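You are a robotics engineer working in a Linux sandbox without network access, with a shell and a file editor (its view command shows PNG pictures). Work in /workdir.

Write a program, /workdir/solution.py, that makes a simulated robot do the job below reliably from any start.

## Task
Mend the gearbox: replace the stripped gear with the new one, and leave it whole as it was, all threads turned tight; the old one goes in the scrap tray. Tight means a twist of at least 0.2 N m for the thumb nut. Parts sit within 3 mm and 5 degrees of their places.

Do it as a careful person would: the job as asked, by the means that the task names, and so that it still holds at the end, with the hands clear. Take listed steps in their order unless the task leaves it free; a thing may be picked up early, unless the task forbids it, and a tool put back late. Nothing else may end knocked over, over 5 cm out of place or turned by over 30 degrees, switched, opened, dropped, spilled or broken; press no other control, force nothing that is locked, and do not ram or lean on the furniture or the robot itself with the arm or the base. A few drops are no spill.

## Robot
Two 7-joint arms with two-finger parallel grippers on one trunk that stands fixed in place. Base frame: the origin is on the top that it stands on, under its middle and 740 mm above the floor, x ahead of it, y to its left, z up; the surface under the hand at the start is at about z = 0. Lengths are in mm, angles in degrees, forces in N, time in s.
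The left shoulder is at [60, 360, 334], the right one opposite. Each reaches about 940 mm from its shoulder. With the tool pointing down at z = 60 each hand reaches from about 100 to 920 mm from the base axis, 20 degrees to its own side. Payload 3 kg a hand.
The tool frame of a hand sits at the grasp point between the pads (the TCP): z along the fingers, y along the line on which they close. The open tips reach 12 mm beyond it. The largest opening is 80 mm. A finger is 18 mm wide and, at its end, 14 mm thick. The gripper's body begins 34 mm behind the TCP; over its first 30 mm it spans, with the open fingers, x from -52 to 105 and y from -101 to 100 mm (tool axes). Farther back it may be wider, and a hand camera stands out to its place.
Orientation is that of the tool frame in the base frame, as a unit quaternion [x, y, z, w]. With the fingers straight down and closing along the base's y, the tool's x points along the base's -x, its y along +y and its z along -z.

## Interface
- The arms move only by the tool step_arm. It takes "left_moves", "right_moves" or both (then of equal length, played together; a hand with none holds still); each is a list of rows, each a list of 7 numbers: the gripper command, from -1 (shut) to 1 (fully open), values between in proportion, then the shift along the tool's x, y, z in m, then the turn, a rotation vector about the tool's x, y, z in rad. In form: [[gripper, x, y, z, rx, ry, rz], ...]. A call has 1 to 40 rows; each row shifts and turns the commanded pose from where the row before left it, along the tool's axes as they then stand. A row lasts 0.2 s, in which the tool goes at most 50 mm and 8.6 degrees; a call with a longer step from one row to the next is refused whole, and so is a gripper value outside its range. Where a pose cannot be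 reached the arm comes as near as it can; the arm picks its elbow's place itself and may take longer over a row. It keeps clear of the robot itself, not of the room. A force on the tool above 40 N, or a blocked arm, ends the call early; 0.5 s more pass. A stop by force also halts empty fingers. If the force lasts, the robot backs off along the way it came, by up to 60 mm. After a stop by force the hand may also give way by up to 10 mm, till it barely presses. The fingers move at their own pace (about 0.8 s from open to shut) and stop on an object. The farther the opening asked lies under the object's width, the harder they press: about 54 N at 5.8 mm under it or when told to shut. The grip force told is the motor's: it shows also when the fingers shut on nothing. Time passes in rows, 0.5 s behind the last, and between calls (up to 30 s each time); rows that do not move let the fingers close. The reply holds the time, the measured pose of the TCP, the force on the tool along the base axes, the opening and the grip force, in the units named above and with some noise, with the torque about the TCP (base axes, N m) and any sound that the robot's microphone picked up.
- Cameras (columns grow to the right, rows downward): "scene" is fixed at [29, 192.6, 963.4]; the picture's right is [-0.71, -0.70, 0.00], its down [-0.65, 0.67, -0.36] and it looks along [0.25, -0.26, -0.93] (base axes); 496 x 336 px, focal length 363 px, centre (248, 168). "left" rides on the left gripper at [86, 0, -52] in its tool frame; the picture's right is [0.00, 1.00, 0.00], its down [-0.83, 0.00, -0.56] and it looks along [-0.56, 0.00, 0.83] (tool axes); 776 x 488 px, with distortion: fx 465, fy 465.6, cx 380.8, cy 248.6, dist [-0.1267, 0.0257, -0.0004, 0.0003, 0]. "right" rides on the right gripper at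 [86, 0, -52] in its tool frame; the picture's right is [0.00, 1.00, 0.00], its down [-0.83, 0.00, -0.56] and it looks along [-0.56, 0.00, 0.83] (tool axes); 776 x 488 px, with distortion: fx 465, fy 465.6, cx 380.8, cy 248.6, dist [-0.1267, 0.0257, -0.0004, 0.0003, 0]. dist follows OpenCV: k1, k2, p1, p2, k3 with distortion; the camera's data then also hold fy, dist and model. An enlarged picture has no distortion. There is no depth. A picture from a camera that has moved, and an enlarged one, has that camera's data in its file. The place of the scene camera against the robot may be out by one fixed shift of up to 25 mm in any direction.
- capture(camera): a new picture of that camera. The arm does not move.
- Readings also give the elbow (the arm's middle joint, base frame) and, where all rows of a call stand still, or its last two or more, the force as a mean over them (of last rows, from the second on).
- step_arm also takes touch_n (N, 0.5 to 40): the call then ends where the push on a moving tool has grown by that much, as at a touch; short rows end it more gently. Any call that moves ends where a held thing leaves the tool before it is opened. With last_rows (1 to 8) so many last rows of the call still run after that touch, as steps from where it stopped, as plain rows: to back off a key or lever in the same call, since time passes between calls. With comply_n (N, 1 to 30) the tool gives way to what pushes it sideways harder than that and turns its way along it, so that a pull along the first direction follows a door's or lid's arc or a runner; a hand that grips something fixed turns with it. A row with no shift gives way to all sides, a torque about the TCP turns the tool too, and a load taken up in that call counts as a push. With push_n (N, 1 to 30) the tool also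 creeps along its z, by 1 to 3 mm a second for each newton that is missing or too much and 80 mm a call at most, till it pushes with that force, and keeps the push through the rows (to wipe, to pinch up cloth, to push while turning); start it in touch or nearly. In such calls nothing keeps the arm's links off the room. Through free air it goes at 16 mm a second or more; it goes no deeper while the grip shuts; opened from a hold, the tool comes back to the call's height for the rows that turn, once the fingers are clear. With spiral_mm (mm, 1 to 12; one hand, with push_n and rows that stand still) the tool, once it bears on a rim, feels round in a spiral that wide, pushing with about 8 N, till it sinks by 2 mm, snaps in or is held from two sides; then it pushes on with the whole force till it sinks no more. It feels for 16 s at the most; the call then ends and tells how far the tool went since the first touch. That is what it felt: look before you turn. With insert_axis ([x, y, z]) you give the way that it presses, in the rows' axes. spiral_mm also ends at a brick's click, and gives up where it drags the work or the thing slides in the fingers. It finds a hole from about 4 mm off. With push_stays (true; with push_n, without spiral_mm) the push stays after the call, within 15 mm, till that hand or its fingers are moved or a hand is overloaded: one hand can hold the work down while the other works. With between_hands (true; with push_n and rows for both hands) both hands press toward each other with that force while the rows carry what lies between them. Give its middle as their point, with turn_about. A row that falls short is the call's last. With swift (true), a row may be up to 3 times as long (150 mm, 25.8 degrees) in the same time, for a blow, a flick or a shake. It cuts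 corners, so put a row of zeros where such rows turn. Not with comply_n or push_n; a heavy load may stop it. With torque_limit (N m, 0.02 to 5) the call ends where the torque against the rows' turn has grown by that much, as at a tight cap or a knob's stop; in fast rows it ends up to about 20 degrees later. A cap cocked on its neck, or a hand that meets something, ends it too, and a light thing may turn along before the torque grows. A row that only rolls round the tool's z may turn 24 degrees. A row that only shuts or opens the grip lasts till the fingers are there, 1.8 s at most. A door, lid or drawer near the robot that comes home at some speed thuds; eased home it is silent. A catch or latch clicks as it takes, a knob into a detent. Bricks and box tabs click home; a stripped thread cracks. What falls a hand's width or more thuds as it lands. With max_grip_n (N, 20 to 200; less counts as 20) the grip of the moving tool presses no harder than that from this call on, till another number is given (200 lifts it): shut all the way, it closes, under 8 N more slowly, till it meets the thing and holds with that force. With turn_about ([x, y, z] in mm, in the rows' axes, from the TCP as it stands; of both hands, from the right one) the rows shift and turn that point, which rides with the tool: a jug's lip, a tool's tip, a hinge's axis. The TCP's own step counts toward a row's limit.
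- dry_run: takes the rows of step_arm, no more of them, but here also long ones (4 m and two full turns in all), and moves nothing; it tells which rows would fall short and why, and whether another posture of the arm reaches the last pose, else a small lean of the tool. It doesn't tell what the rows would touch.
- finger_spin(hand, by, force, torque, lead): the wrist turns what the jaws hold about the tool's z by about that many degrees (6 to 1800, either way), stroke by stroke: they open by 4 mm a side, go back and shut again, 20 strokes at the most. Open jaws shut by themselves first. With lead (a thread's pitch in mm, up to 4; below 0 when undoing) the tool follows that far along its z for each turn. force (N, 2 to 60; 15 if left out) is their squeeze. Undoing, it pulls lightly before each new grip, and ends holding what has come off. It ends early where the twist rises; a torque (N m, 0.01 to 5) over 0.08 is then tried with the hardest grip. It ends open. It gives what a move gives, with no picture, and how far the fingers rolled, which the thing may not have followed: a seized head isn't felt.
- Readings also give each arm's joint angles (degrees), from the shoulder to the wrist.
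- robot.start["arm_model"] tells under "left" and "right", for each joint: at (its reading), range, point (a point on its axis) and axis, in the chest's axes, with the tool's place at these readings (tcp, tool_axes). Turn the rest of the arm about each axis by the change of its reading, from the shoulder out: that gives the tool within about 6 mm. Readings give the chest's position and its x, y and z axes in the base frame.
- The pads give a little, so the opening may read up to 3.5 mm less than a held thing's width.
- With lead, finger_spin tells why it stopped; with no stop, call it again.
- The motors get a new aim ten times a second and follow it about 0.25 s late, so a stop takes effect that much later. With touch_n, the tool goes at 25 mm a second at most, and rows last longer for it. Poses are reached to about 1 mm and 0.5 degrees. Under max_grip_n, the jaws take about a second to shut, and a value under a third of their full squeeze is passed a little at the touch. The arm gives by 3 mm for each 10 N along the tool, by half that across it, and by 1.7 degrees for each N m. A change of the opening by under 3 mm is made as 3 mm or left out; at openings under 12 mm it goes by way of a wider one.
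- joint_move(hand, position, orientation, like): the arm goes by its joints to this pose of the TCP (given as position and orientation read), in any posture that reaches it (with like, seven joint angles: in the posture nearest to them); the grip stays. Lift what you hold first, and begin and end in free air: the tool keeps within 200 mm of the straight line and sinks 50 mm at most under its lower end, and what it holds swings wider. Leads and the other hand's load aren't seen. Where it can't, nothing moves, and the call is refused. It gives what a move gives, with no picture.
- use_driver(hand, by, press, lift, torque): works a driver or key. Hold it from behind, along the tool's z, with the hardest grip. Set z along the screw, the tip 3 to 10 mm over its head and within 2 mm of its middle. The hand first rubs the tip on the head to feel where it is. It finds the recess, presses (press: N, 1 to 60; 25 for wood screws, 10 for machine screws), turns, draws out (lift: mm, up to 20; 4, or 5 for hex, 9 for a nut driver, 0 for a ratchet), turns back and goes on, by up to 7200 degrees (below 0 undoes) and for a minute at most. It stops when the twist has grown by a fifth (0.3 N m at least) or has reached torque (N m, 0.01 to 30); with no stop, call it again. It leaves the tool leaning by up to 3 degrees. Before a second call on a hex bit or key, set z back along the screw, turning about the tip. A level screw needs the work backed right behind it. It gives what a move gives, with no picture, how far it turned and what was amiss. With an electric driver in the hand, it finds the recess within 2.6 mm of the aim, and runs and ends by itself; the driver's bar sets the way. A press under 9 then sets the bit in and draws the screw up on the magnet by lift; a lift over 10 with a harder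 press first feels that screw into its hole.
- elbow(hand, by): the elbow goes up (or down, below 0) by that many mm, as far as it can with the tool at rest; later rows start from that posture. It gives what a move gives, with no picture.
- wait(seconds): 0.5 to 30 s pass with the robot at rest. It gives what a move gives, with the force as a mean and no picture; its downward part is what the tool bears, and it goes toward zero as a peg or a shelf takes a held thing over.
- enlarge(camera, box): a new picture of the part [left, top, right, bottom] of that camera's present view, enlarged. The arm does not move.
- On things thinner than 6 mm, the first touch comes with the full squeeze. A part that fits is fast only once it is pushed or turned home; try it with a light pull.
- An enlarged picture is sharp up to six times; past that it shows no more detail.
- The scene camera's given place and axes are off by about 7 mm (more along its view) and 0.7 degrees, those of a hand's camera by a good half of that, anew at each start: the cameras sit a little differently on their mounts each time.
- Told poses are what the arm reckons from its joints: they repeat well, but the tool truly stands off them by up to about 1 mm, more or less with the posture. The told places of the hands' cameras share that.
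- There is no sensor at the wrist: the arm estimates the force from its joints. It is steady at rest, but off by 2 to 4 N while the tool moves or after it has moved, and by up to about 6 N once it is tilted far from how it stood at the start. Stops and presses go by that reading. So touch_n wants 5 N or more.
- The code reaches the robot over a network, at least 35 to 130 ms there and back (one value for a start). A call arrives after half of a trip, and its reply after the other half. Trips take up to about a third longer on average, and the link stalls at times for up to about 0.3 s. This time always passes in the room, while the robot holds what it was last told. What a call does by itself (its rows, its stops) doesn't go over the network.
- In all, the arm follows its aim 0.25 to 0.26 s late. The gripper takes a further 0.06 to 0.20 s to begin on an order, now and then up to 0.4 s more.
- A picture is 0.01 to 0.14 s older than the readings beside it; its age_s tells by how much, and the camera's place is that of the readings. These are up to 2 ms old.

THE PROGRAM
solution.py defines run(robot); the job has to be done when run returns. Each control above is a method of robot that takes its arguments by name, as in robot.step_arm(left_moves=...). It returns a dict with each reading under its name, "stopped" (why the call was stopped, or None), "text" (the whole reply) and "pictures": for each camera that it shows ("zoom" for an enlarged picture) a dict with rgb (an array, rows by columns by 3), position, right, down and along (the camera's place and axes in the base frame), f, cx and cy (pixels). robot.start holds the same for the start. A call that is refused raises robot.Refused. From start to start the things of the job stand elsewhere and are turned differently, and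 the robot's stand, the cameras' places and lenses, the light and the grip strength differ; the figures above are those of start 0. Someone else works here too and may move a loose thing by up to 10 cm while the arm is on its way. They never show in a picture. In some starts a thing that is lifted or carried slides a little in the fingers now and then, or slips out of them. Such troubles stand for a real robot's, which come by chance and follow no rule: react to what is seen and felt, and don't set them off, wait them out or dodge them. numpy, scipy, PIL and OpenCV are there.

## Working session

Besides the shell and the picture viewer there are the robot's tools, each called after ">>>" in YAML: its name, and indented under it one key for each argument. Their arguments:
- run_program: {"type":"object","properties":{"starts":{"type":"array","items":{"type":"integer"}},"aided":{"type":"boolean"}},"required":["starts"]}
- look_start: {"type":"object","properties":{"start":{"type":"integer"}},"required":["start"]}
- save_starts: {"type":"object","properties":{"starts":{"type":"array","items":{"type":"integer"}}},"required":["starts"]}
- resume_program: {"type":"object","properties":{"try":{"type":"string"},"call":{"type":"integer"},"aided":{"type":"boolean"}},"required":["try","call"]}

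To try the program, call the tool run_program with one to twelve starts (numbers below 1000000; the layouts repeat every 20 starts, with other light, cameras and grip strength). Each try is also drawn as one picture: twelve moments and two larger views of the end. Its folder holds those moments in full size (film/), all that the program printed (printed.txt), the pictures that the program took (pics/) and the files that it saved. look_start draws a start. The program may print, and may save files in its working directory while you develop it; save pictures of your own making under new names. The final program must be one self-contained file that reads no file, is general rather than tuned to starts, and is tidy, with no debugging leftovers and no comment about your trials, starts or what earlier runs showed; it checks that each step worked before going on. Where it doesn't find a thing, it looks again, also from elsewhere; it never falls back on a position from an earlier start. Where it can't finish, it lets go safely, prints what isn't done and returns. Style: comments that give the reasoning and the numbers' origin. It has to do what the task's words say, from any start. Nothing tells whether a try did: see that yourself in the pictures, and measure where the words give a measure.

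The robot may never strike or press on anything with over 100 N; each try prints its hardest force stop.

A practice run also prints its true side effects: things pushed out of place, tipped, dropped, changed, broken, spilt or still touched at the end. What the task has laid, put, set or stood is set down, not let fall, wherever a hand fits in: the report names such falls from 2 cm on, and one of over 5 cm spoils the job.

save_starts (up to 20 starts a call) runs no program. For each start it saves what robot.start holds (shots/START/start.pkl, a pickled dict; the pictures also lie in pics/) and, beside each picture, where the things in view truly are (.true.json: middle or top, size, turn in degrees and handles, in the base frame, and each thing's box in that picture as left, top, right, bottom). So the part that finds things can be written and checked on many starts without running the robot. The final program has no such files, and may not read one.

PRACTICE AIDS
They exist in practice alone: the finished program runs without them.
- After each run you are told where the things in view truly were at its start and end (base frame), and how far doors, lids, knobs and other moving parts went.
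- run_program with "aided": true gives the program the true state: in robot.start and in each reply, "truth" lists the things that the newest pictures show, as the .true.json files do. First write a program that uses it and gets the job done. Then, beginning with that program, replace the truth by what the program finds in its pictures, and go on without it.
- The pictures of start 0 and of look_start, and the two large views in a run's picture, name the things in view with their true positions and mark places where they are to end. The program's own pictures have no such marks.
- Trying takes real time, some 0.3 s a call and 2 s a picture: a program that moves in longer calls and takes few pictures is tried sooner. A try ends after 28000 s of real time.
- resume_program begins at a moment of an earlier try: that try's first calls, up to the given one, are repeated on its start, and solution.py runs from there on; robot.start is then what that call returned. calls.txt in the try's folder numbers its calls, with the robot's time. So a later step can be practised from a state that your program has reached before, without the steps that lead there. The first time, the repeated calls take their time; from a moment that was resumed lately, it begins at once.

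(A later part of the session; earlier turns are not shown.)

```bash
cd /workdir/dev; cat see.py; ls ../runs | tail -30
```

```text
# ---------------------------------------------------------------- the things of the job
# Sizes were measured in enlarged pictures. The box's frame: origin on the table under its middle,
# x along the row of shafts toward the green gear. A part's frame: origin in the middle of its underside.

MODULE = 2.5
PLATE_TOP, POST_TOP, SHAFT_TOP, STUD_TOP = 27.6, 60.0, 64.0, 77.0
NUT_SEAT, NUT_LOOSE = 65.0, 71.0  # the thread rises 1 mm a turn; a free nut rests on its start
TRAY_FLOOR = 4.0
STUDS = (-102.0, 102.0)
SHAFTS = (-62.5, -22.5, 17.5, 62.5)
SEEN = 0.5  # share of its edges that a thing must show; a wrong match shows about a third
# Ranges of yellowness. Brass has 0.24 (0.12 in glare), the stripped gear 0.17, the board 0.1, the table 0.03.
YELLOW, PALE, BLUE, ANY = (0.1, 1), (-0.05, 0.09), (-1, -0.05), (-1, 1)


def wheel(teeth, z0, z1, turn=0.0):
    """A spur wheel, first tooth at `turn`; a flank runs straight from root to pitch circle to tip."""
    r = MODULE * teeth / 2
    flank = np.array([(r - 3.1, 1.7), (r, 1.8), (r + 2.25, 0.7)])
    tooth = np.vstack([flank * [1, -1], flank[::-1]])
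    outline = [tooth @ level(0, 0, 0, turn + 360 * k / teeth)[:2, :2].T for k in range(teeth)]
    return Solid(np.vstack(outline), z0, z1, edges='tb', step=2.5)


def ring(radius, z, at=(0, 0), edges='t'):
    """The rim of a hole or of a screw's head, in a face that looks up ('t') or down ('b')."""
    return cylinder(radius, z - 0.05, z + 0.05, at, edges, flat=True)


class Thing:
    """`solids` is what a camera sees of it, its main outline first; `bulk` is the room that it takes up.
    `local` is its frame on its carrier (the box, a hand or none), and None while its place is unknown."""

    def __init__(self, name, solids, bulk=None, local=None):
        self.name, self.solids, self.group = name, solids, [(solids, np.eye(4))]
        self.bulk = bulk or [solid for solid in solids if solid.z1 - solid.z0 > 1]
        self.corners = np.vstack([solid.corners for solid in self.bulk])
        self.low, self.high = self.corners.min(0), self.corners.max(0)
        self.middle = (self.low + self.high) / 2
        self.carrier, self.local = None, local

    @property
    def pose(self):
        if self.carrier is None:
            return self.local
        return None if self.carrier.pose is None else self.carrier.pose @ self.local

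    @property
    def place(self):
        return apply(self.pose, self.middle)

    def put(self, pose, carrier=None):
        self.carrier, self.local = carrier, pose if carrier is None else inverse(carrier.pose) @ pose

    def bodies(self):
        return [apply(self.pose, solid.corners) for solid in self.bulk]

    def distance(self, points):
        """How far the nearest of the points (last axis but one) is from it, up to 40 mm; below 0 inside."""
        local = apply(inverse(self.pose), points)
        near = ((local > self.low - 40) & (local < self.high + 40)).all(-1)
        gaps = np.full(near.shape, 40.0)
        gaps[near] = np.min([gaps[near]] + [solid.distance(local[near]) for solid in self.bulk], axis=0)
        return gaps.min(-1)


# Ways to take one feature of a part: frames of the hand on the part, the width between the pads, and
# by how many mm the fingers are held back from their full depth.
Grips = namedtuple('Grips', 'frames width short')


def grips(centre, width, depth, pitches, yaws=range(0, 360, 10)):
    """The hand may pitch about the line on which the pads close; the TCP stays `depth` short of the centre."""
    return [Grips(np.array([level(*centre, yaw) @ frame(turn=(0, pitch, 0)) @ frame((0, 0, depth + short))
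                            for yaw in yaws for pitch in pitches]), width, short) for short in (0, 3)]


FROM_ABOVE, FROM_BELOW = span(18, 6), 180 + span(30, 6)


class Part(Thing):
    """A part of the gearbox. It slides down a pin at `along`, from the pin's `tip` to its `seat`, and
    looks the same after a turn by `pitch`. Loose, it may come to rest at any of the `tilts`."""

    def __init__(self, name, solids, tint, along, seat, tip, pitch, ways, tilts):
        super().__init__(name, solids)
        self.tint, self.along, self.seat, self.tip, self.pitch, self.ways = tint, along, seat, tip, pitch, ways
        self.grip = frame(min(ways[0].frames, key=tilt)[:3, 3])  # where the TCP is, straight from above
        self.width = ways[0].width
        self.opening = self.width + 9
        self.footprint = grid(*(np.linspace(-h, h, 2 + int(h / 7.5)) for h in self.high[:2]), [5])
        self.phases = np.arange(0, pitch, 4.0) if 0 < pitch < 360 else [0]
        self.rests = [[self.resting(level(0, 0, 0, yaw) @ frame(turn=(0, angle, 0)))
                       for yaw in range(0, 360, 2 if pitch == 360 else 36 if angle % 180 else 360)] for angle in tilts]

    def resting(self, attitude):
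        """Turned so, its pose with its middle over the origin and its lowest point at z = 0."""
        return frame((*-apply(attitude, self.middle)[:2], -apply(attitude, self.corners)[:, 2].min())) @ attitude

    def has_tint(self, yellowness):
        return (self.tint[0] < yellowness) & (yellowness < self.tint[1])


def gear(name, tint, wheels, height, shaft, seat):
    """Held by its hub, the fingertips end 9 mm under the hub's top, clear of the teeth; overturned, it is
    held by its big wheel. It may lie with one side on the board (16 degrees) or the box (32), on its
    hub's end, or on the hub's edge and its teeth."""
    solids = [wheel(*w) for w in wheels] + [cylinder(9, wheels[-1][2], height)]
    radius = solids[0].reach.max()
    ways = grips((0, 0, height - 4.5), 18, 7.5, FROM_ABOVE) + grips((0, 0, 4), 2 * radius, 5, FROM_BELOW)
    tilts = (0, 16, 32, 180 - np.degrees(np.arctan2(height - 8, radius - 9)), 180)
    return Part(name, solids, tint, SHAFTS[shaft], seat, SHAFT_TOP, 360 / wheels[-1][0], ways, tilts)


def thumb_nut(stud):
    """A knurled disc on a neck. It may also rest on the edges of both (42 degrees), on its rim or its top."""
    solids = [cylinder(12.55, 5, 14, edges='tb'), cylinder(12.9, 5.5, 13.5, edges='v', flat=True),
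              cylinder(7, 0, 5), ring(3.3, 14), ring(3.3, 0, edges='b')]
    ways = grips((0, 0, 9.5), 24, 5.5, np.r_[span(72, 6), FROM_BELOW])
    return Part('thumb nut', solids, YELLOW, stud, NUT_SEAT, STUD_TOP, 0, ways, (0, 42, 90, 180))


def clear_cover():
    """Its handle stands a little off the middle. Held by the handle's ends, the pads square it up."""
    solids = [block(232, 30, 0, 5, edges='tb', step=3, flat=True), block(21.7, 11.9, 5, 19, (-2.4, 0), step=1.2)]
    ways = grips((-2.4, 0, 13), 22, 7, FROM_ABOVE, (-90, 90))
    return Part('cover', solids, ANY, 0, POST_TOP, STUD_TOP, 360, ways, [0])


class Bench:
    """Where everything is, and how pictures bring that up to date."""

    def __init__(self):
        self.box = Thing('gearbox', [block(235.7, 90, 0, PLATE_TOP, edges='t', step=3)]
                         + [ring(3.25, 28.3, (u, v)) for u in (-108, 0, 108) for v in (-38, 38)]
                         + [cylinder(6.9, PLATE_TOP, POST_TOP, (u, 0), step=1.5) for u in STUDS]
                         + [cylinder(3, NUT_SEAT, STUD_TOP - 1, (u, 0), 'v') for u in STUDS]
                         + [cylinder(2, PLATE_TOP, SHAFT_TOP, (u, 0), 't') for u in SHAFTS])
        walls = [block(130, 4, 0, 28, (0, v)) for v in (-63, 63)] + [block(4, 130, 0, 28, (u, 0)) for u in (-63, 63)]
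        self.tray = Thing('scrap tray', [block(130, 130, 0, 28, edges='tb', step=4, flat=True)],
                          [block(130, 130, 0, TRAY_FLOOR), *walls])
        self.board = Thing('gear board', [block(100, 110, 0, 9, edges='t', step=4), cylinder(3, 9, 24, edges='')])
        self.leaflet = Thing('leaflet', [block(297, 420, -1, 0, edges='t', step=6)], [block(297, 420, -150, 0)])
        self.table = Thing('table', [], [block(1600, 1600, -50, 0, edges='')], np.eye(4))
        stands = [block(190, 190, 0, 900, (25, y), '') for y in (-360, 360)] + [block(100, 100, 0, 900, edges='')]
        self.stands = Thing("robot's stands", [], stands, np.eye(4))

        double = [(20, 0, 8, 9), (10, 8, 19)]
        self.red = gear('red gear', ANY, [(12, 0, 8)], 30, 0, 29)
        self.old = gear('stripped gear', YELLOW, double, 30, 1, 29)
        self.new = gear('new gear', PALE, double, 30, 1, 29)
        self.blue = gear('blue gear', BLUE, [(22, 0, 8)], 20, 2, 39)
        self.green = gear('green gear', ANY, [(14, 0, 8)], 20, 3, 39)
        self.cover, self.nuts = clear_cover(), [thumb_nut(stud) for stud in STUDS]
        self.parts = [self.red, self.old, self.new, self.blue, self.green, self.cover, *self.nuts]
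        self.things = [self.box, self.tray, self.board, self.leaflet, self.table, self.stands, *self.parts]
        for part in self.parts:
            if part is not self.new:
                self.pin(part, part.seat, 0)
        self.pin(self.blue, self.blue.seat, self.blue.pitch / 2)

    def pin(self, part, z, turn):
        part.carrier, part.local = self.box, level(part.along, 0, z, turn)

    def on(self, carrier):
        return [part for part in self.parts if part.carrier is carrier]

    def held(self):
        return [part for part in self.parts if part.carrier not in (None, self.box)]

    def at_rest(self):
        return [thing for thing in self.things if thing.pose is not None and thing not in self.held()]

    def clearance(self, points, ignore=()):
        return np.min([thing.distance(points) for thing in self.at_rest() if thing not in ignore], axis=0)

    def box_group(self):
        return self.box.group + [(part.solids, part.local) for part in self.on(self.box)]

    def in_tray(self, part):
        return (part.carrier is None and part.pose is not None
                and np.abs(apply(inverse(self.tray.pose), part.place)[:2]).max() < 40)

    # ------------------------------------------------------------ things whose place is known roughly

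    def see_box(self, view, radius=6, depth=0):
        """Find the box near its last known place, and how each part in it sits and is turned."""
        clear, spread = view.behind(self.held()), (9, 9, 9, 3, 3, 3)
        poses = nearby(clear, self.box_group(), [self.box.pose @ level(0, 0, 0, a) for a in (-1.5, 0, 1.5)],
                       grid(span(radius, 1.5), span(radius, 1.5), span(depth, 6)))
        fit, before = best_fit(clear, self.box_group(), poses, spread), self.box.pose
        if fit.share >= 0.8 * SEEN:
            self.box.put(fit.pose)
            for part in self.on(self.box):
                self.see_fitted(view, part)
            fit = refine(clear, self.box_group(), fit.pose, spread, (4, 3, 2, 1.5))
        self.box.put(fit.pose if fit.share >= SEEN else before)
        return fit.share >= SEEN

    def see_fitted(self, view, part):
        """Is the part on its pin? Notes its height there and, for a gear, how it is turned."""
        view = view.behind([other for other in self.on(self.box) + self.held() if other is not part])
        guesses = [self.box.pose @ level(part.along, 0, part.seat, phase) for phase in part.phases]
        poses = nearby(view, part.group, guesses, grid([0], [0], np.arange(0, 10)), 2)
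        fit = best_fit(view, part.group, poses, (0.05, 0.05, 2, 0.05, 0.05, 4))
        if fit.share >= SEEN:
            local = inverse(self.box.pose) @ fit.pose
            self.pin(part, local[2, 3] if local[2, 3] > part.seat + 2.2 else part.seat,  # a fit errs by up to 1.5 mm
                     heading(local) if len(part.phases) > 1 else 0)
        return fit.share >= SEEN

    def see_held(self, view, part):
        """Find how the part sits in the hand. It can have slid along the pads and tipped between them;
        a round one may also be turned. That it has slid far needs clearly better evidence."""
        view = view.in_frame(view.hand)
        spread = (0.4, 0.05, 2, 0.05, 2, 0.05) if part is self.cover else (2, 0.5, 2, 0.5, 3, 4)
        pivot = frame(apply(part.local, part.grip[:3, 3]))
        guesses = [pivot @ frame(turn=(0, tip, 0)) @ inverse(pivot) @ part.local @ level(0, 0, 0, phase)
                   for tip in (0, -8, 8) for phase in part.phases]
        shifts = grid(span(7, 1), [0], np.arange(-12, 6))
        slid = best_fit(view, part.group, nearby(view, part.group, guesses, shifts, 3), spread)
        fit = refine(view, part.group, part.local, spread)
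        if slid.share > fit.share + 0.06:
            fit = slid
        if fit.share >= SEEN:
            part.local = self.best_half(view, part, fit, spread).pose
        return fit.share >= SEEN

    def best_half(self, view, part, fit, spread):
        """A double gear's big wheel also fits when the pinion is half a tooth off, so try both."""
        if part in (self.old, self.new) or part is self.cover and part.carrier is None:  # the cover, end for end
            return best([fit, refine(view, part.group, fit.pose @ level(0, 0, 0, part.pitch / 2), spread)])
        return fit

    def see_loose(self, view, part):
        return self.match_loose(view, part, [part.pose], 12) or self.find(view, part)

    def match_loose(self, view, part, poses, radius):
        """Look for a part within a radius of each pose, in all the ways in which it can lie."""
        shifts, spread, fits = grid(span(radius, 1.5), span(radius, 1.5)), (5, 5, 3, 8, 8, 8), []
        for pose in poses:
            middle = apply(pose, part.middle)
            sight = np.linspace(middle, view.pose[:3, 3], 20)
            clear = view.behind([thing for thing in self.at_rest() + self.held()
                                 if thing.solids and thing is not part and thing.distance(sight) < 40])
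            ground = frame((*middle[:2], apply(pose, part.corners)[:, 2].min()))
            for guesses in [[pose]] + [ground @ np.array(rest) for rest in part.rests]:
                guesses = [guess @ level(0, 0, 0, phase) for guess in guesses for phase in part.phases]
                fit = best_fit(clear, part.group, nearby(clear, part.group, guesses, shifts, 2), spread)
                if fit.share >= SEEN and fit.weight > 15 and self.looks_like(view, part, fit.pose):
                    fits.append(self.best_half(clear, part, fit, spread))
        if fits:
            part.put(best(fits).pose)
            local = inverse(self.box.pose) @ part.pose
            if np.hypot(local[0, 3] - part.along, local[1, 3]) < 4 and tilt(local) < 10:  # on its own pin
                self.pin(part, local[2, 3], heading(local))
        return bool(fits)

    def looks_like(self, view, part, pose):
        """Has it the part's colour? A nut's few edges also fit on bits of the stripped gear or the
        board, so it must be yellower than four fifths of what surrounds it."""
        inside = view.yellowness(apply(pose, part.bulk[0].corners * [0.7, 0.7, 1])).mean()
        turns = np.arange(20) * np.pi / 10
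        around = view.yellowness(apply(pose, part.middle) + 19 * np.c_[np.cos(turns), np.sin(turns)] @ view.pose[:3, :2].T)
        return part.has_tint(inside) and (part not in self.nuts or inside > np.percentile(around, 80) + 0.05)

    def see_tray(self, view):
        view = view.behind(self.held())
        poses = nearby(view, self.tray.group, [self.tray.pose], grid(span(24, 1.5), span(24, 1.5)))
        fit = best_fit(view, self.tray.group, poses, (5, 5, 0.5, 0.3, 0.3, 3))
        if fit.share >= SEEN:
            self.tray.put(fit.pose)
        return fit.share >= SEEN

    # ------------------------------------------------------------ things that may be anywhere

    def find(self, view, thing):
        """Search the whole of a view for a thing; what is known to be something else is left out."""
        if thing in self.parts:
            return self.find_part(view, thing)
        others = [other for other in self.at_rest() + self.held()
                  if other.solids and other not in (thing, self.board, self.tray, *self.on(thing))]
        view = view.without([body for other in others for body in other.bodies()])
        group, spread = thing.group, (10, 10, 2, 0.5, 0.5, 5)

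        def candidates(period, step, attitude=np.eye(4)):
            attitudes = [level(0, 0, 0, a) @ attitude for a in span(period / 2, step)]
            poses = sweep(view, thing.solids[0], attitudes, self.table_places(7), 7, 4)
            return [pose for guess in poses for pose in nearby(view, group, [guess], grid(span(21, 1.5), span(21, 1.5)))]

        if thing is self.box:
            poses, group = [self.facing(view, pose) for pose in candidates(180, 4)], self.box_group()
        elif thing is self.tray:  # it is red
            poses = [pose for pose in candidates(90, 6)
                     if np.median(view.colours(apply(pose, grid(span(45, 45), span(45, 45), [0])))[:, 0]) > 0.48]
        elif thing is self.board:
            poses = candidates(180, 8)
        else:  # the leaflet, an A3 sheet that stands on its long edge and leans back by 27 degrees
            poses, spread = candidates(60, 2, frame(turn=(0, -63, 0)) @ frame((148.5, 0, 0))), (10, 10, 2, 1, 1, 3)
        fit = best_fit(view, group, poses, spread)
        if fit.share >= SEEN:
            thing.put(fit.pose)
        return fit.share >= SEEN

    def facing(self, view, pose):
        """The plate fits both ways round: tell by the red and the green gear, and by the blue one's side."""
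        def colour(along, aside, z):
            return view.colours(apply(pose, grid(along + span(6, 6), (-aside, aside), [z]))).mean(0)

        lead = ((colour(SHAFTS[0], 11, 37) - colour(SHAFTS[3], 11, 47)) @ [1, -1, 0]
                + (colour(SHAFTS[2], 21, 47) - colour(-SHAFTS[2], 21, 37)) @ [-1, 0, 1])
        return pose if lead > 0 else pose @ level(0, 0, 0, 180)

    def table_places(self, step):
        return grid(np.arange(70, 640, step), span(500, step), [0])

    def find_part(self, view, part):
        """A part may lie on the table, on any wide top that stands on it, or back on its own pin."""
        step = 7 if part is self.cover else 3.5
        places = [self.table_places(step)]
        for thing in {self.box, self.tray, self.board, *self.on(self.box)} & set(self.at_rest()) - {part}:
            places += [apply(thing.pose, grid(*(span(h, step) for h in solid.half), [solid.z1]))
                       for solid in thing.bulk if solid.half.min() > 12]
        places = np.vstack(places)
        places = places[part.has_tint(view.yellowness(places + [0, 0, part.middle[2] / 2]))]
        alike = [other for other in self.at_rest() + self.held() if other is not part
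                 and (other is self.leaflet or np.allclose(other.high, part.high))]  # its twin, and its pictures
        view = view.without([body for other in alike for body in other.bodies()])
        poses = sweep(view, part.solids[0], [a for rest in part.rests for a in rest], places, step, 4)
        if not any(other.along == part.along for other in self.on(self.box) if other is not part):
            poses.append(self.box.pose @ level(part.along, 0, part.seat + 3, 0))
        return self.match_loose(view, part, poses, 9)
024_start6
025_start5
026_start5
027_start0
027_start1
027_start12
027_start15
027_start16
027_start17
027_start18
027_start19
027_start3
027_start6
027_start9
028_start9
029_start9
030_start16
031_start16
032_start16
033_start16
034_start12
034_start15
034_start16
034_start17
034_start2
034_start4
034_start6
034_start7
034_start8
034_start9
```

```bash
cd /workdir/runs/034_start12; grep -n -E "PRINT|STOP|SCREW_ON|UNSCREW|wring|TEXT" log.txt | cut -c1-200; n=$(grep -n "SCREW_ON" log.txt | sed -n 1p | cut -d: -f1); sed -n "$n,\$p" log.txt | cut -c1-190 | sed -n 1,150p
```

```text
59:[32 87s] UNSCREW thumb nut
94:[63 183s]    r n=9 {'touch_n': 6} [378.  -68.8  14.3] yaw 108.8 tilt 0.1 w 23.0 F [-0.7, 0.3, 1.9] T -0.11 j [ 24  25  12 146 -30  11 -44] ely -259 STOP stopped in row 9 (right hand): the force on 
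117:[76 210s] UNSCREW thumb nut
204:[159 412s]    l n=10 {'touch_n': 6} [ 237.8 -166.2   16.2] yaw -102.8 tilt 0.5 w 23.0 F [1.2, -0.6, 2.0] T 0.09 j [ 46  38  23 122 -32  26 -10] ely 156 STOP stopped in row 10 (left hand): the forc
229:[173 435s]    l n=9 {'touch_n': 6} [ 240.1 -240.    20.6] yaw -120.1 tilt 1.8 w 21.1 F [0.4, -1.3, 0.3] T 0.02 j [ 47  47  27 105 -35  38 -24] ely 129 STOP stopped in row 9 (left hand): the force 
254:[187 457s]    l n=10 {'touch_n': 6} [406.8 111.5  23.4] yaw -80.2 tilt 0.2 w 16.8 F [0.3, -1.1, 0.5] T 0.18 j [ 15  23  14 147 -29  12 -23] ely 288 STOP stopped in row 10 (left hand): the force on
321:[228 538s]    l n=21 {'touch_n': 6} [280.1   3.8  62.1] yaw -113.7 tilt 0.5 w 17.0 F [0.2, -0.5, 1.5] T 0.05 j [ 26  16  27 151 -25  17 -37] ely 256 STOP stopped in row 21 (left hand): the force o
348:[243 562s]    l n=16 {'touch_n': 6} [240.9  -5.6  62.6] yaw -107.1 tilt 0.6 w 16.8 F [1.1, -0.5, 1.1] T 0.13 j [ 29  15  29 152 -27  16 -24] ely 251 STOP stopped in row 16 (left hand): the force o
374:[257 584s]    l n=12 {'touch_n': 6} [260.5  -0.5  81.1] yaw -77.8 tilt 0.4 w 21.1 F [1.1, -1.4, 1.1] T 0.04 j [ 28  12  29 153 -18  18  -4] ely 262 STOP stopped in row 12 (left hand): the force on
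382:[260 586s] SCREW_ON thumb nut
404:[273 610s]    l n=6 {'touch_n': 6} [356.9  21.5  87.6] yaw -88.0 tilt 2.6 w 23.0 F [0.6, -0.5, 0.8] T 0.13 j [ 24  14  23 145 -17  25 -27] ely 270 STOP stopped in row 5 (left hand): the force on t
462:[317 711s]   -> wring 0.43
476:[329 723s]   -> wring 0.36
481:[331 724s] SCREW_ON thumb nut
499:[342 742s]    l n=6 {'touch_n': 6} [159.6 -22.5  91.9] yaw 152.7 tilt 0.7 w 24.0 F [1.0, -0.8, 1.2] T 0.11 j [   0   19   66  154  -46   24 -100] ely 285 STOP stopped in row 4 (left hand): the for
500:[343 743s]    l n=5 {'touch_n': 9} [159.6 -22.4  91.9] yaw 152.7 tilt 0.7 w 24.0 F [1.1, -0.7, 1.0] T 0.05 j [   0   19   66  154  -46   24 -100] ely 285 STOP stopped in row 2 (left hand): the for
502:[344 746s]    l n=2 {'push_n': 6, 'spiral_mm': 3, 'insert_axis': [-0.002830539441648109, -0.011657984480008314, 0.9999280371328393]} [157.9 -22.7  85.4] yaw 152.6 tilt 0.7 w 24.0 F [1.8, -0.7, 0.5
582:[418 922s]    l n=7 {'max_grip_n': 25} [161.6 -24.   81.8] yaw 139.7 tilt 0.2 w 0.0 F [0.1, -1.3, 0.0] T 0.09 j [   4   21   61  153  -48   24 -111] ely 276 STOP stopped in row 7 (left hand): the 
583:[418 922s] PRINT stopped in row 7 (left hand): the held thing left the tool; the commanded pose is now the measured one
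590:[422 937s] SCREW_ON thumb nut
600:[426 949s] PRINT the gearbox was not in its place
602:[426 949s] SCREW_ON thumb nut
642:[454 992s]   -> wring 0.28
656:[466 1004s]   -> wring 0.36
670:[478 1016s]   -> wring 0.26
684:[490 1028s]   -> wring 0.32
693:[494 1037s] PRINT the thumb nut was not in its place
695:[494 1037s] SCREW_ON thumb nut
708:[500 1051s] UNSCREW thumb nut
827:[614 1300s]    l n=6 {'touch_n': 6} [145.2  -8.2  87.5] yaw -162.3 tilt 1.4 w 23.0 F [0.8, -0.2, 1.2] T 0.03 j [ 18   8  53 159 -20  16 -72] ely 267 STOP stopped in row 6 (left hand): the force on
928:[708 1507s]    l n=6 {'max_grip_n': 25} [145.9 -11.   82.7] yaw 148.6 tilt 0.3 w 0.0 F [1.5, -1.5, 0.6] T 0.12 j [   6   16   62  156  -44   21 -103] ely 275 STOP stopped in row 6 (left hand): the
929:[708 1507s] PRINT stopped in row 6 (left hand): the held thing left the tool; the commanded pose is now the measured one
936:[712 1522s] SCREW_ON thumb nut
946:[716 1535s] PRINT the gearbox was not in its place
948:[716 1535s] SCREW_ON thumb nut
988:[744 1577s]   -> wring 0.12
1002:[756 1588s]   -> wring 0.02
1016:[768 1600s]   -> wring 0.26
1030:[780 1614s]   -> wring 0.38
1044:[792 1625s]   -> wring 0.38
1066:[799 1640s] PRINT The gearbox is mended, and the stripped gear lies in the scrap tray.
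[260 586s] SCREW_ON thumb nut
[260 586s]     grasp [378. -70.  15.] yaw 139 tilt 1 askew 0 w 24 body 12.0 tips 2.8
[261 593s]    l n=23  [377.5 -69.3  74.9] yaw 139.5 tilt 1.2 w 34.1 F [0.3, 0.6, 0.1] T -0.01 j [  10   32   41  128  -38   32 -141] ely 270 
[262 593s] LOOK 40
[262 593s]   see_loose thumb nut True at [378. -70.   8.] err [ 0.5 -1.1  1.1] yaw 0.0 tilt 1.8/0   0.3s [0.79,0.77,0.53,0.42,0.46]
[262 593s]     grasp [378. -70.  16.] yaw 139 tilt 2 askew 0 w 24 body 12.0 tips 3.8
[263 594s]    l n=2  [377.8 -69.   46. ] yaw 139.6 tilt 1.6 w 34.1 F [0.6, -0.8, 1.0] T -0.06 j [  14   35   35  127  -44   28 -136] ely 256 
[264 596s]    l n=8 {'touch_n': 8} [379.2 -70.   16.5] yaw 139.5 tilt 1.9 w 34.1 F [0.7, -0.4, 1.1] T 0.08 j [  17   39   32  126  -48   26 -134] ely 245 
[264 596s] PICK_UP thumb nut
[265 598s]    l n=1 {'max_grip_n': 40} [378.6 -70.   16.7] yaw 139.5 tilt 2.1 w 23.0 F [0.5, -0.2, 2.0] T 0.05 j [  17   39   31  126  -48   26 -134] ely 245 
[266 600s]    l n=6 {'touch_n': 10} [378.7 -70.4  36.1] yaw 139.5 tilt 1.9 w 23.0 F [0.8, -1.2, 0.3] T 0.0 j [  15   36   34  127  -46   27 -135] ely 253 
[266 600s] SLIDE_ON thumb nut
[267 605s]    l n=23  [358.4  20.5 103.8] yaw -88.5 tilt 0.3 w 23.0 F [0.5, -0.8, -0.6] T 0.1 j [ 21  11  25 147 -11  24 -32] ely 278 
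[268 605s] LOOK 41
[268 605s]   see_box gearbox True at [258.  -2.  38.] err [-0.4 -0.5 -0.6] yaw -0.1 tilt 0.2/0   0.4s [0.73,red0.81,new0.81,blu0.64,gre0.0,cov0.71]
[268 605s]   see_held thumb nut True at [358.  19.  95.] err [ 0.5 -0.3  0.8] yaw 0.0 tilt 2.8/3  [  2.1   0.1 -16.    1.1  -2.4 -50. ] 0.0s [0.89]
[269 606s]    l n=1  [357.3  21.3 104.4] yaw -87.5 tilt 2.6 w 23.0 F [0.4, -0.7, 0.6] T 0.11 j [ 23  11  24 145 -13  28 -28] ely 276 
[270 606s] LOOK 42
[270 606s]   see_box gearbox True at [257.  -2.  38.] err [-0.7 -0.5 -0.6] yaw 0.0 tilt 0.4/0   0.4s [0.72,red0.78,new0.82,blu0.68,gre0.0,cov0.7]
[270 606s]   see_held thumb nut True at [357.  20.  95.] err [ 0.4 -0.3  0.1] yaw 0.0 tilt 0.5/0  [  2.3   0.1 -16.2   1.2  -2.6 -50. ] 0.0s [0.86]
[271 608s]    l n=3  [357.1  21.3  96.1] yaw -88.1 tilt 2.5 w 23.0 F [-0.2, 0.0, 0.3] T 0.12 j [ 24  13  24 145 -16  26 -27] ely 273 
[272 609s]    l n=1  [357.6  21.6  95.1] yaw -88.0 tilt 2.6 w 23.0 F [0.1, -0.5, -0.1] T 0.09 j [ 23  13  24 145 -15  26 -28] ely 273 
[273 610s]    l n=6 {'touch_n': 6} [356.9  21.5  87.6] yaw -88.0 tilt 2.6 w 23.0 F [0.6, -0.5, 0.8] T 0.13 j [ 24  14  23 145 -17  25 -27] ely 270 STOP stopped in row 5 (left hand): the forc
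[273 610s]   -> feel_down 1.04
[273 610s]   -> slide_on 1.04
[274 612s]    l n=1  [356.9  21.4  87.5] yaw -88.0 tilt 2.6 w 33.1 F [0.5, -1.0, 0.6] T 0.12 j [ 24  14  23 145 -17  25 -27] ely 270 
[275 613s]    l n=4  [356.9  19.3 147.4] yaw -88.0 tilt 2.6 w 33.1 F [1.5, -0.2, -0.6] T 0.04 j [ 21   4  28 145  -6  34 -34] ely 289 
[275 613s] BACK_OFF
[275 613s]     grasp [357.  20.  85.] yaw -88 tilt 0 askew 0 w 24 body 35.0 tips 3.9
[276 614s]    l n=4  [358.   19.7 145.6] yaw -88.1 tilt 0.2 w 33.1 F [1.7, -1.6, 0.9] T 0.12 j [ 21   4  28 147  -4  30 -36] ely 291 
[277 614s] LOOK 43
[277 614s]   see_box gearbox True at [257.  -1.  38.] err [ 0.4 -0.1 -0.8] yaw -0.0 tilt 0.1/0   0.5s [0.71,red0.78,new0.79,blu0.68,gre0.56,cov0.68,thu0.88]
[277 614s]   see_fitted thumb nut True at [357.  20.  78.] err [ 0.2  0.1 -0.1] yaw -0.0 tilt 0.1/0 h 6.2  0.0s [0.88]
[277 614s]     grasp [357.  20.  86.] yaw -88 tilt 0 askew 0 w 24 body 35.0 tips 3.9
[278 616s]    l n=2  [356.4  20.4 115.4] yaw -88.1 tilt 0.4 w 33.1 F [1.5, -1.1, 1.1] T 0.19 j [ 21   9  26 147  -8  25 -33] ely 282 
[279 618s]    l n=8 {'touch_n': 8} [357.6  19.9  86. ] yaw -88.1 tilt 0.4 w 33.1 F [1.1, -0.8, -0.1] T 0.21 j [ 23  14  23 146 -14  21 -29] ely 270 
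[280 620s]    l n=7  [358.1  20.2  85.8] yaw 24.8 tilt 0.2 w 33.1 F [1.3, 0.2, 0.0] T 0.14 j [ 44  13   4 146  -2  20  75] ely 250 
[281 624s]    l n=13 {'max_grip_n': 25} [357.3  20.1  85.3] yaw 147.4 tilt 0.0 w 23.5 F [1.3, 1.4, 0.7] T -0.06 j [  -2   20   45  145  -34   25 -139] ely 306 
[282 627s]    l n=12  [357.5  19.7  85.1] yaw 24.8 tilt 0.2 w 33.4 F [2.9, -0.3, 0.5] T -0.06 j [ 43  13   5 146  -3  21  76] ely 250 
[283 631s]    l n=13 {'max_grip_n': 25} [357.2  20.3  84.4] yaw 147.6 tilt 0.4 w 24.2 F [2.6, -1.7, 0.6] T 0.05 j [   0   20   44  145  -35   24 -139] ely 304 
[284 634s]    l n=12  [356.7  20.8  84.2] yaw 25.0 tilt 0.0 w 33.1 F [1.0, -1.1, -1.0] T 0.01 j [ 44  13   4 147  -3  20  76] ely 249 
[285 638s]    l n=13 {'max_grip_n': 25} [357.1  20.1  83.7] yaw 147.4 tilt 0.3 w 23.5 F [0.9, 0.1, 1.2] T -0.03 j [   0   20   44  145  -34   24 -139] ely 303 
[286 641s]    l n=12  [357.6  19.8  83.6] yaw 24.6 tilt 0.1 w 33.4 F [0.1, 0.7, -0.2] T 0.07 j [ 45  13   3 146  -3  20  75] ely 248 
[287 645s]    l n=13 {'max_grip_n': 25} [357.1  19.9  82.8] yaw 147.7 tilt 0.1 w 24.2 F [0.9, 0.2, 1.6] T -0.08 j [   0   20   43  145  -34   24 -139] ely 303 
[288 648s]    l n=12  [357.2  19.7  82.7] yaw 25.0 tilt 0.0 w 33.1 F [0.6, -1.1, 0.5] T 0.02 j [ 46  14   3 146  -2  20  75] ely 247 
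[289 652s]    l n=13 {'max_grip_n': 25} [356.5  20.8  82.5] yaw 147.4 tilt 0.3 w 23.5 F [-0.9, 2.1, 1.0] T 0.12 j [   1   20   43  145  -34   25 -140] ely 302 
[290 655s]    l n=12  [356.9  20.9  82.4] yaw 24.8 tilt 0.2 w 33.4 F [0.6, -1.1, -0.2] T -0.02 j [ 46  14   3 146  -2  20  75] ely 247 
[291 659s]    l n=13 {'max_grip_n': 25} [356.6  20.3  81.7] yaw 147.3 tilt 0.2 w 24.0 F [1.5, 1.8, 1.6] T 0.0 j [   1   20   42  145  -34   24 -140] ely 302 
[292 662s]    l n=12  [357.3  19.7  81.3] yaw 25.0 tilt 0.1 w 33.1 F [1.1, -0.8, 0.9] T -0.04 j [ 46  14   2 146  -1  20  75] ely 245 
[293 666s]    l n=13 {'max_grip_n': 25} [356.8  20.3  81.5] yaw 147.5 tilt 0.1 w 23.3 F [0.3, 0.4, 4.0] T 0.04 j [   1   20   42  145  -34   24 -140] ely 301 
[294 670s]    l n=12  [356.9  19.4  81. ] yaw 25.0 tilt 0.3 w 33.4 F [1.1, -1.5, 0.4] T 0.07 j [ 47  14   2 146  -2  20  75] ely 245 
[295 674s]    l n=13 {'max_grip_n': 25} [356.   21.6  80.4] yaw 147.4 tilt 0.3 w 24.2 F [-3.7, 3.0, 2.6] T 0.12 j [   1   20   42  145  -34   24 -140] ely 302 
[296 677s]    l n=12  [357.6  20.7  80. ] yaw 24.8 tilt 0.0 w 33.1 F [1.5, -1.6, 0.5] T 0.01 j [ 47  14   2 146  -1  20  74] ely 244 
[297 681s]    l n=13 {'max_grip_n': 25} [356.8  20.9  80.4] yaw 147.8 tilt 0.5 w 23.3 F [0.8, 2.8, 5.0] T -0.01 j [   1   20   42  144  -34   25 -139] ely 301 
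[298 685s]    l n=12  [357.7  19.9  79.5] yaw 24.5 tilt 0.2 w 33.4 F [1.6, -1.1, 0.7] T 0.13 j [ 47  14   2 146  -1  20  74] ely 244 
[299 689s]    l n=13 {'max_grip_n': 25} [356.7  21.1  80.3] yaw 147.4 tilt 0.4 w 24.0 F [1.2, 2.5, 1.1] T -0.03 j [   1   20   42  144  -34   25 -139] ely 301 
[299 689s] BACK_OFF
[300 690s]    l n=1  [356.3  20.2  80.4] yaw 147.8 tilt 0.4 w 33.8 F [2.1, -0.6, -0.2] T 0.08 j [   2   20   42  144  -34   25 -139] ely 301 
[301 692s]    l n=7  [356.8  20.4 139.6] yaw 147.8 tilt 0.4 w 33.8 F [1.4, -1.3, -0.1] T 0.04 j [ -10    8   57  146  -14   30 -153] ely 308 
[301 692s]     grasp [357.  20.  80.] yaw -88 tilt 0 askew 0 w 24 body 35.0 tips 3.0
[302 697s]    l n=20  [356.6  20.9 139.8] yaw -88.2 tilt 0.2 w 33.8 F [0.5, -0.6, 0.1] T 0.05 j [  5   6  42 147  -8  29 -34] ely 296 
[303 697s] LOOK 44
[303 697s]   see_box gearbox True at [257.  -2.  38.] err [ 0.4 -0.7 -0.6] yaw -0.7 tilt 0.3/0   0.4s [0.76,red0.79,new0.78,blu0.7,gre0.65,cov0.66,thu0.85]
[303 697s]   see_fitted thumb nut True at [357.  20.  72.] err [ 0.1 -0.8 -0.4] yaw -0.0 tilt 0.3/0 h 0.0  0.0s [0.85]
[303 697s]     grasp [357.  20.  80.] yaw -88 tilt 0 askew 0 w 24 body 35.0 tips 3.0
[304 698s]    l n=2  [356.8  20.3 110.1] yaw -87.9 tilt 0.6 w 33.8 F [0.7, -0.2, 1.2] T 0.01 j [  8  12  38 147 -16  25 -27] ely 292 
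[305 700s]    l n=8 {'touch_n': 8} [357.4  20.2  79.1] yaw -87.2 tilt 0.2 w 33.8 F [0.3, -0.6, 1.1] T 0.21 j [ 12  17  32 145 -25  22 -20] ely 283 
[305 700s] WRING thumb nut
[306 702s]    l n=2  [357.5  20.6  78.8] yaw -71.8 tilt 0.1 w 33.8 F [1.0, -0.4, 1.0] T 0.12 j [ 16  17  29 146 -22  21  -7] ely 278 
[307 703s]    l n=3 {'max_grip_n': 40} [357.4  19.4  79.9] yaw -76.5 tilt 0.0 w 23.3 F [0.1, 0.1, 0.5] T 0.17 j [ 15  17  30 145 -23  22 -11] ely 279 
[308 704s]    l n=1  [357.3  19.4  79.9] yaw -81.2 tilt 0.0 w 23.3 F [-0.8, -1.4, -0.6] T 0.31 j [ 14  17  31 145 -24  22 -15] ely 281 
[309 705s]    l n=1  [357.2  19.4  80. ] yaw -86.2 tilt 0.0 w 23.3 F [0.0, -1.3, 1.0] T 0.58 j [ 13  17  32 145 -25  22 -20] ely 282 
[310 705s]    l n=1  [357.1  19.5  80. ] yaw -91.3 tilt 0.0 w 23.5 F [-0.8, -1.4, 0.9] T 0.36 j [ 12  17  33 145 -25  22 -24] ely 283 
[311 706s]    l n=1  [356.9  19.6  80. ] yaw -96.3 tilt 0.0 w 24.0 F [0.8, -1.8, 1.1] T 0.46 j [ 11  18  34 145 -26  22 -29] ely 285 
[312 707s]    l n=1  [356.9  19.6  80. ] yaw -101.6 tilt 0.0 w 24.0 F [0.0, -0.4, 1.7] T 0.19 j [ 10  18  35 145 -27  22 -33] ely 287 
[313 708s]    l n=1  [356.8  19.7  80. ] yaw -106.7 tilt 0.0 w 24.0 F [-0.7, -0.6, 1.3] T 0.01 j [  9  18  36 145 -28  22 -38] ely 288 
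[314 709s]    l n=1  [356.6  19.6  80.1] yaw -112.2 tilt 0.0 w 23.5 F [-0.4, -0.7, 0.7] T 0.21 j [  8  18  36 145 -29  23 -42] ely 290 
[315 709s]    l n=1  [356.6  19.9  80.1] yaw -117.1 tilt 0.0 w 23.3 F [-0.1, -1.1, 0.9] T 0.09 j [  7  18  37 145 -30  23 -47] ely 291 
[316 710s]    l n=1  [356.6  19.9  80. ] yaw -117.1 tilt 0.0 w 33.1 F [0.4, -1.4, 0.8] T 0.09 j [  7  18  37 145 -30  23 -47] ely 291 
[317 711s]    l n=2  [356.6  19.9  80. ] yaw -117.1 tilt 0.0 w 33.1 F [0.4, -1.4, 0.9] T 0.09 j [  7  18  37 145 -30  23 -47] ely 291 
[317 711s]   -> wring 0.43
[317 711s] WRING thumb nut
[318 713s]    l n=4  [357.   19.7  79.6] yaw -71.6 tilt 0.3 w 33.1 F [1.0, -0.8, 0.5] T 0.02 j [ 16  17  29 145 -22  22  -7] ely 277 
[319 714s]    l n=3 {'max_grip_n': 40} [357.2  20.   79.5] yaw -77.1 tilt 0.2 w 23.5 F [1.2, -0.3, 1.4] T 0.05 j [ 15  17  30 146 -23  21 -12] ely 279 
[320 715s]    l n=1  [357.1  19.9  79.6] yaw -81.6 tilt 0.1 w 23.3 F [0.8, -0.2, 1.0] T 0.25 j [ 14  17  31 146 -24  22 -16] ely 280 
[321 716s]    l n=1  [357.1  20.   79.6] yaw -86.1 tilt 0.1 w 23.3 F [0.5, -1.0, 0.2] T 0.46 j [ 13  17  32 145 -24  22 -20] ely 281 
[322 717s]    l n=1  [357.   20.1  79.6] yaw -91.5 tilt 0.2 w 23.5 F [0.9, -1.6, 0.6] T 0.43 j [ 12  17  32 145 -25  22 -24] ely 283 
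[323 718s]    l n=1  [356.9  20.2  79.6] yaw -96.3 tilt 0.2 w 24.0 F [0.8, 0.3, 1.2] T 0.11 j [ 11  17  33 145 -26  22 -29] ely 284 
[324 718s]    l n=1  [356.8  20.4  79.8] yaw -101.4 tilt 0.2 w 24.0 F [1.1, -0.3, 0.8] T 0.23 j [ 10  18  34 145 -27  22 -33] ely 286 
[325 719s]    l n=1  [356.8  20.5  79.8] yaw -106.7 tilt 0.0 w 24.0 F [1.1, 0.6, 1.7] T 0.21 j [  9  18  35 145 -28  22 -38] ely 288 
[326 720s]    l n=1  [356.7  20.4  79.8] yaw -111.9 tilt 0.0 w 23.5 F [3.1, -0.6, 0.8] T 0.14 j [  8  18  36 145 -28  22 -43] ely 289 
[327 721s]    l n=1  [356.8  20.6  79.8] yaw -116.9 tilt 0.0 w 23.3 F [0.6, -0.6, 1.1] T 0.06 j [  7  18  37 145 -29  23 -47] ely 291 
[328 722s]    l n=1  [356.8  20.6  79.7] yaw -117.0 tilt 0.0 w 33.4 F [1.0, -0.6, 0.8] T 0.08 j [  7  18  37 145 -29  23 -47] ely 291 
[329 723s]    l n=2  [356.8  20.6  79.8] yaw -117.0 tilt 0.0 w 33.4 F [0.9, -0.6, 0.9] T 0.08 j [  7  18  37 145 -29  23 -47] ely 291 
[329 723s]   -> wring 0.36
[330 724s]    l n=4  [356.6  20.7 140.5] yaw -116.9 tilt 0.0 w 33.4 F [0.3, -1.0, -0.3] T 0.01 j [ -2   6  49 147 -10  29 -61] ely 300 
[331 724s] LOOK 45
[331 724s]   see_box gearbox True at [258.  -1.  39.] err [ 0.5 -0.1 -0.2] yaw 0.4 tilt 0.1/0   0.5s [0.8,red0.78,new0.8,blu0.63,gre0.67,cov0.74,thu0.83]
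[331 724s]   see_fitted thumb nut True at [357.  21.  72.] err [ 0.1 -0.1  0.5] yaw 0.0 tilt 0.1/0 h 0.0  0.0s [0.83]
[331 724s] SCREW_ON thumb nut
[331 724s]     grasp [ 237. -168.   16.] yaw -120 tilt 0 askew 0 w 24 body 21.0 tips 3.6
[332 727s]    l n=9  [ 237.8 -167.9   75.2] yaw -120.2 tilt 0.4 w 33.4 F [0.9, -1.4, 0.6] T -0.01 j [ 33  33  36 124 -36  34 -24] ely 194 
[333 727s] LOOK 46
[333 727s]   see_loose thumb nut True at [ 237. -168.    7.] err [0.4 0.2 0.4] yaw 0.0 tilt 0.8/0   0.3s [0.88,0.88,0.64,0.4,0.53]
[333 727s]     grasp [ 237. -168.   15.] yaw -120 tilt 1 askew 0 w 24 body 21.0 tips 3.0
[334 729s]    l n=2  [ 236.5 -168.5   45.8] yaw -120.0 tilt 0.7 w 33.4 F [0.2, -0.9, 1.0] T 0.11 j [ 36  37  34 122 -40  32 -21] ely 180 
[335 731s]    l n=8 {'touch_n': 8} [ 237.1 -167.8   16.2] yaw -120.2 tilt 0.7 w 33.4 F [0.1, -1.4, 0.1] T 0.07 j [ 38  41  30 120 -43  30 -19] ely 167 
[335 731s] PICK_UP thumb nut
[336 732s]    l n=1 {'max_grip_n': 40} [ 237.3 -167.1   15.7] yaw -120.2 tilt 0.7 w 24.0 F [0.6, -0.8, 0.2] T 0.06 j [ 38  41  30 120 -43  30 -19] ely 167 
[337 734s]    l n=6 {'touch_n': 10} [ 236.8 -167.1   34.8] yaw -120.2 tilt 0.7 w 24.0 F [0.7, 0.2, 0.1] T 0.12 j [ 36  38  32 122 -41  31 -20] ely 176 
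[337 734s] SLIDE_ON thumb nut
[338 738s]    l n=16  [158.7 -23.2 104.1] yaw 152.3 tilt 0.2 w 24.0 F [1.3, -0.5, 0.8] T 0.06 j [  -6   18   74  154  -42   26 -102] ely 294 
[339 738s] LOOK 47
[339 738s]   see_box gearbox True at [258.  -1.  39.] err [ 1.  -0.   0.1] yaw 0.6 tilt 0.7/0   0.3s [0.62,red0.0,new0.0,blu0.65,gre0.72,cov0.68,thu0.0]
[339 738s]   see_held thumb nut True at [158. -23.  97.] err [-0.6 -0.1  0.6] yaw -0.0 tilt 0.3/1  [  0.4   0.1 -14.5  -0.1  -0.4  -0. ] 0.0s [0.86]
[340 740s]    l n=3  [158.5 -23.3  96.1] yaw 152.7 tilt 1.1 w 24.0 F [1.9, -0.7, 1.1] T 0.2 j [  -2   18   68  155  -45   24 -100] ely 288 
[341 740s]    l n=1  [159.6 -22.1  94.6] yaw 152.8 tilt 0.7 w 24.0 F [1.4, -0.7, 0.6] T 0.08 j [  -2   19   68  154  -45   24 -100] ely 288 
[342 742s]    l n=6 {'touch_n': 6} [159.6 -22.5  91.9] yaw 152.7 tilt 0.7 w 24.0 F [1.0, -0.8, 1.2] T 0.11 j [   0   19   66  154  -46   24 -100] ely 285 STOP stopped in row 4 (left hand): t
[343 743s]    l n=5 {'touch_n': 9} [159.6 -22.4  91.9] yaw 152.7 tilt 0.7 w 24.0 F [1.1, -0.7, 1.0] T 0.05 j [   0   19   66  154  -46   24 -100] ely 285 STOP stopped in row 2 (left hand): t
[343 743s]   -> feel_down 5.16
[344 746s]    l n=2 {'push_n': 6, 'spiral_mm': 3, 'insert_axis': [-0.002830539441648109, -0.011657984480008314, 0.9999280371328393]} [157.9 -22.7  85.4] yaw 152.6 tilt 0.7 w 24.0 F [1.8, -0.
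[344 746s]   -> slide_on -1.34
[345 747s]    l n=1  [157.9 -22.7  85.4] yaw 152.6 tilt 0.7 w 34.1 F [1.6, -0.6, 1.4] T 0.01 j [  3  20  63 154 -48  24 -98] ely 280 
[346 749s]    l n=4  [157.7 -21.2 145.4] yaw 152.7 tilt 0.7 w 34.1 F [0.8, -0.6, -0.4] T -0.01 j [ -30   20   99  156  -38   33 -105] ely 338 
[346 749s] BACK_OFF
[346 749s]     grasp [159. -23.  87.] yaw 153 tilt 1 askew 0 w 24 body 32.0 tips 3.9
[347 750s]    l n=4  [158.8 -22.7 147.3] yaw 152.6 tilt 0.9 w 34.1 F [0.4, -0.7, 0.1] T 0.08 j [ -30   21   99  155  -38   34 -105] ely 340 
[348 750s] LOOK 48
[348 750s]   see_box gearbox True at [258.  -1.  39.] err [ 0.9 -0.5  0.2] yaw 0.3 tilt 0.6/0   0.4s [0.68,red0.0,new0.0,blu0.71,gre0.75,cov0.62,thu0.0,thu0.53]
[348 750s]   see_fitted thumb nut True at [158. -23.  79.] err [0.2 0.2 0.8] yaw 0.0 tilt 0.6/0 h 5.9  0.0s [0.58]
[348 750s]     grasp [158. -23.  87.] yaw 152 tilt 1 askew 0 w 24 body 31.0 tips 3.9
[349 752s]    l n=2  [158.8 -22.4 117.3] yaw 152.2 tilt 0.7 w 34.1 F [1.0, -1.7, 1.1] T 0.13 j [ -14   15   83  156  -36   26 -107] ely 304 
[350 754s]    l n=8 {'touch_n': 8} [158.2 -22.1  86.9] yaw 152.1 tilt 0.7 w 34.1 F [1.4, -1.5, 2.3] T 0.12 j [   4   18   62  154  -45   23 -100] ely 278 
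[351 756s]    l n=6  [158.3 -22.7  87.4] yaw -151.2 tilt 0.7 w 34.1 F [0.5, -0.9, 1.0] T 0.02 j [ 16  12  53 156 -32  19 -52] ely 265 
[352 759s]    l n=7 {'max_grip_n': 25} [157.9 -21.8  85.5] yaw 140.3 tilt 0.1 w 23.5 F [-0.9, -1.0, 0.8] T 0.01 j [   2   20   64  154  -47   25 -110] ely 280 
[353 762s]    l n=6  [158.2 -22.7  86.1] yaw -151.8 tilt 0.4 w 33.4 F [0.7, -1.3, 0.5] T -0.05 j [ 15  13  54 155 -31  20 -54] ely 265 
[354 764s]    l n=7 {'max_grip_n': 25} [157.7 -22.2  86.4] yaw 140.5 tilt 0.3 w 23.5 F [0.9, 0.3, 2.0] T 0.01 j [   3   20   64  154  -47   24 -110] ely 280 
[355 766s]    l n=6  [157.8 -22.7  86.9] yaw -151.2 tilt 0.3 w 33.4 F [0.5, -1.0, 1.1] T 0.05 j [ 16  13  54 155 -31  20 -53] ely 265 
[356 769s]    l n=7 {'max_grip_n': 25} [158.1 -22.5  86. ] yaw 139.9 tilt 0.3 w 23.5 F [0.4, -0.7, 0.7] T 0.04 j [   3   20   64  154  -48   24 -110] ely 280 
[357 771s]    l n=6  [158.5 -22.9  86.4] yaw -151.0 tilt 0.5 w 33.4 F [1.1, -1.7, 0.7] T 0.03 j [ 16  13  52 155 -32  19 -52] ely 264 
[358 774s]    l n=7 {'max_grip_n': 25} [157.8 -22.1  85.9] yaw 139.8 tilt 0.3 w 23.5 F [-0.5, -1.7, 0.2] T 0.02 j [   3   20   64  154  -47   24 -111] ely 280 
[359 776s]    l n=6  [158.3 -22.3  86. ] yaw -151.2 tilt 0.1 w 33.4 F [0.2, -1.1, 0.8] T -0.04 j [ 16  13  53 155 -32  20 -53] ely 264 
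[360 778s]    l n=7 {'max_grip_n': 25} [157.9 -22.3  85.7] yaw 140.2 tilt 0.4 w 23.5 F [-1.1, -0.2, 0.9] T -0.01 j [   3   20   63  154  -47   25 -110] ely 279 
[361 780s]    l n=6  [158.5 -22.5  86.2] yaw -151.4 tilt 0.4 w 33.4 F [0.4, -0.6, 0.7] T 0.06 j [ 16  13  53 155 -32  20 -53] ely 264 
[362 783s]    l n=7 {'max_grip_n': 25} [157.8 -22.7  85.9] yaw 140.2 tilt 0.1 w 23.5 F [1.7, 1.7, 1.8] T 0.04 j [   2   20   64  154  -47   24 -111] ely 280 
[363 786s]    l n=6  [158.6 -22.8  86. ] yaw -151.5 tilt 0.3 w 33.4 F [0.7, -1.4, 1.0] T 0.0 j [ 16  13  53 155 -32  19 -53] ely 265 
[364 789s]    l n=7 {'max_grip_n': 25} [157.1 -22.5  85.8] yaw 140.1 tilt 0.3 w 23.5 F [1.1, 2.0, 0.3] T -0.05 j [   3   20   64  154  -47   25 -110] ely 279 
[365 791s]    l n=6  [157.8 -23.2  86. ] yaw -150.9 tilt 0.3 w 33.4 F [0.4, 0.1, 0.3] T -0.03 j [ 16  13  53 155 -32  20 -53] ely 263 
[366 794s]    l n=7 {'max_grip_n': 25} [157.2 -22.2  84.7] yaw 139.3 tilt 0.2 w 23.3 F [-3.3, -2.8, 1.1] T 0.06 j [   3   20   63  154  -48   24 -111] ely 279 
[367 797s]    l n=6  [157.9 -22.3  85. ] yaw -150.7 tilt 0.3 w 33.4 F [-0.3, 0.1, 0.9] T 0.06 j [ 16  13  52 155 -32  19 -52] ely 263 
```

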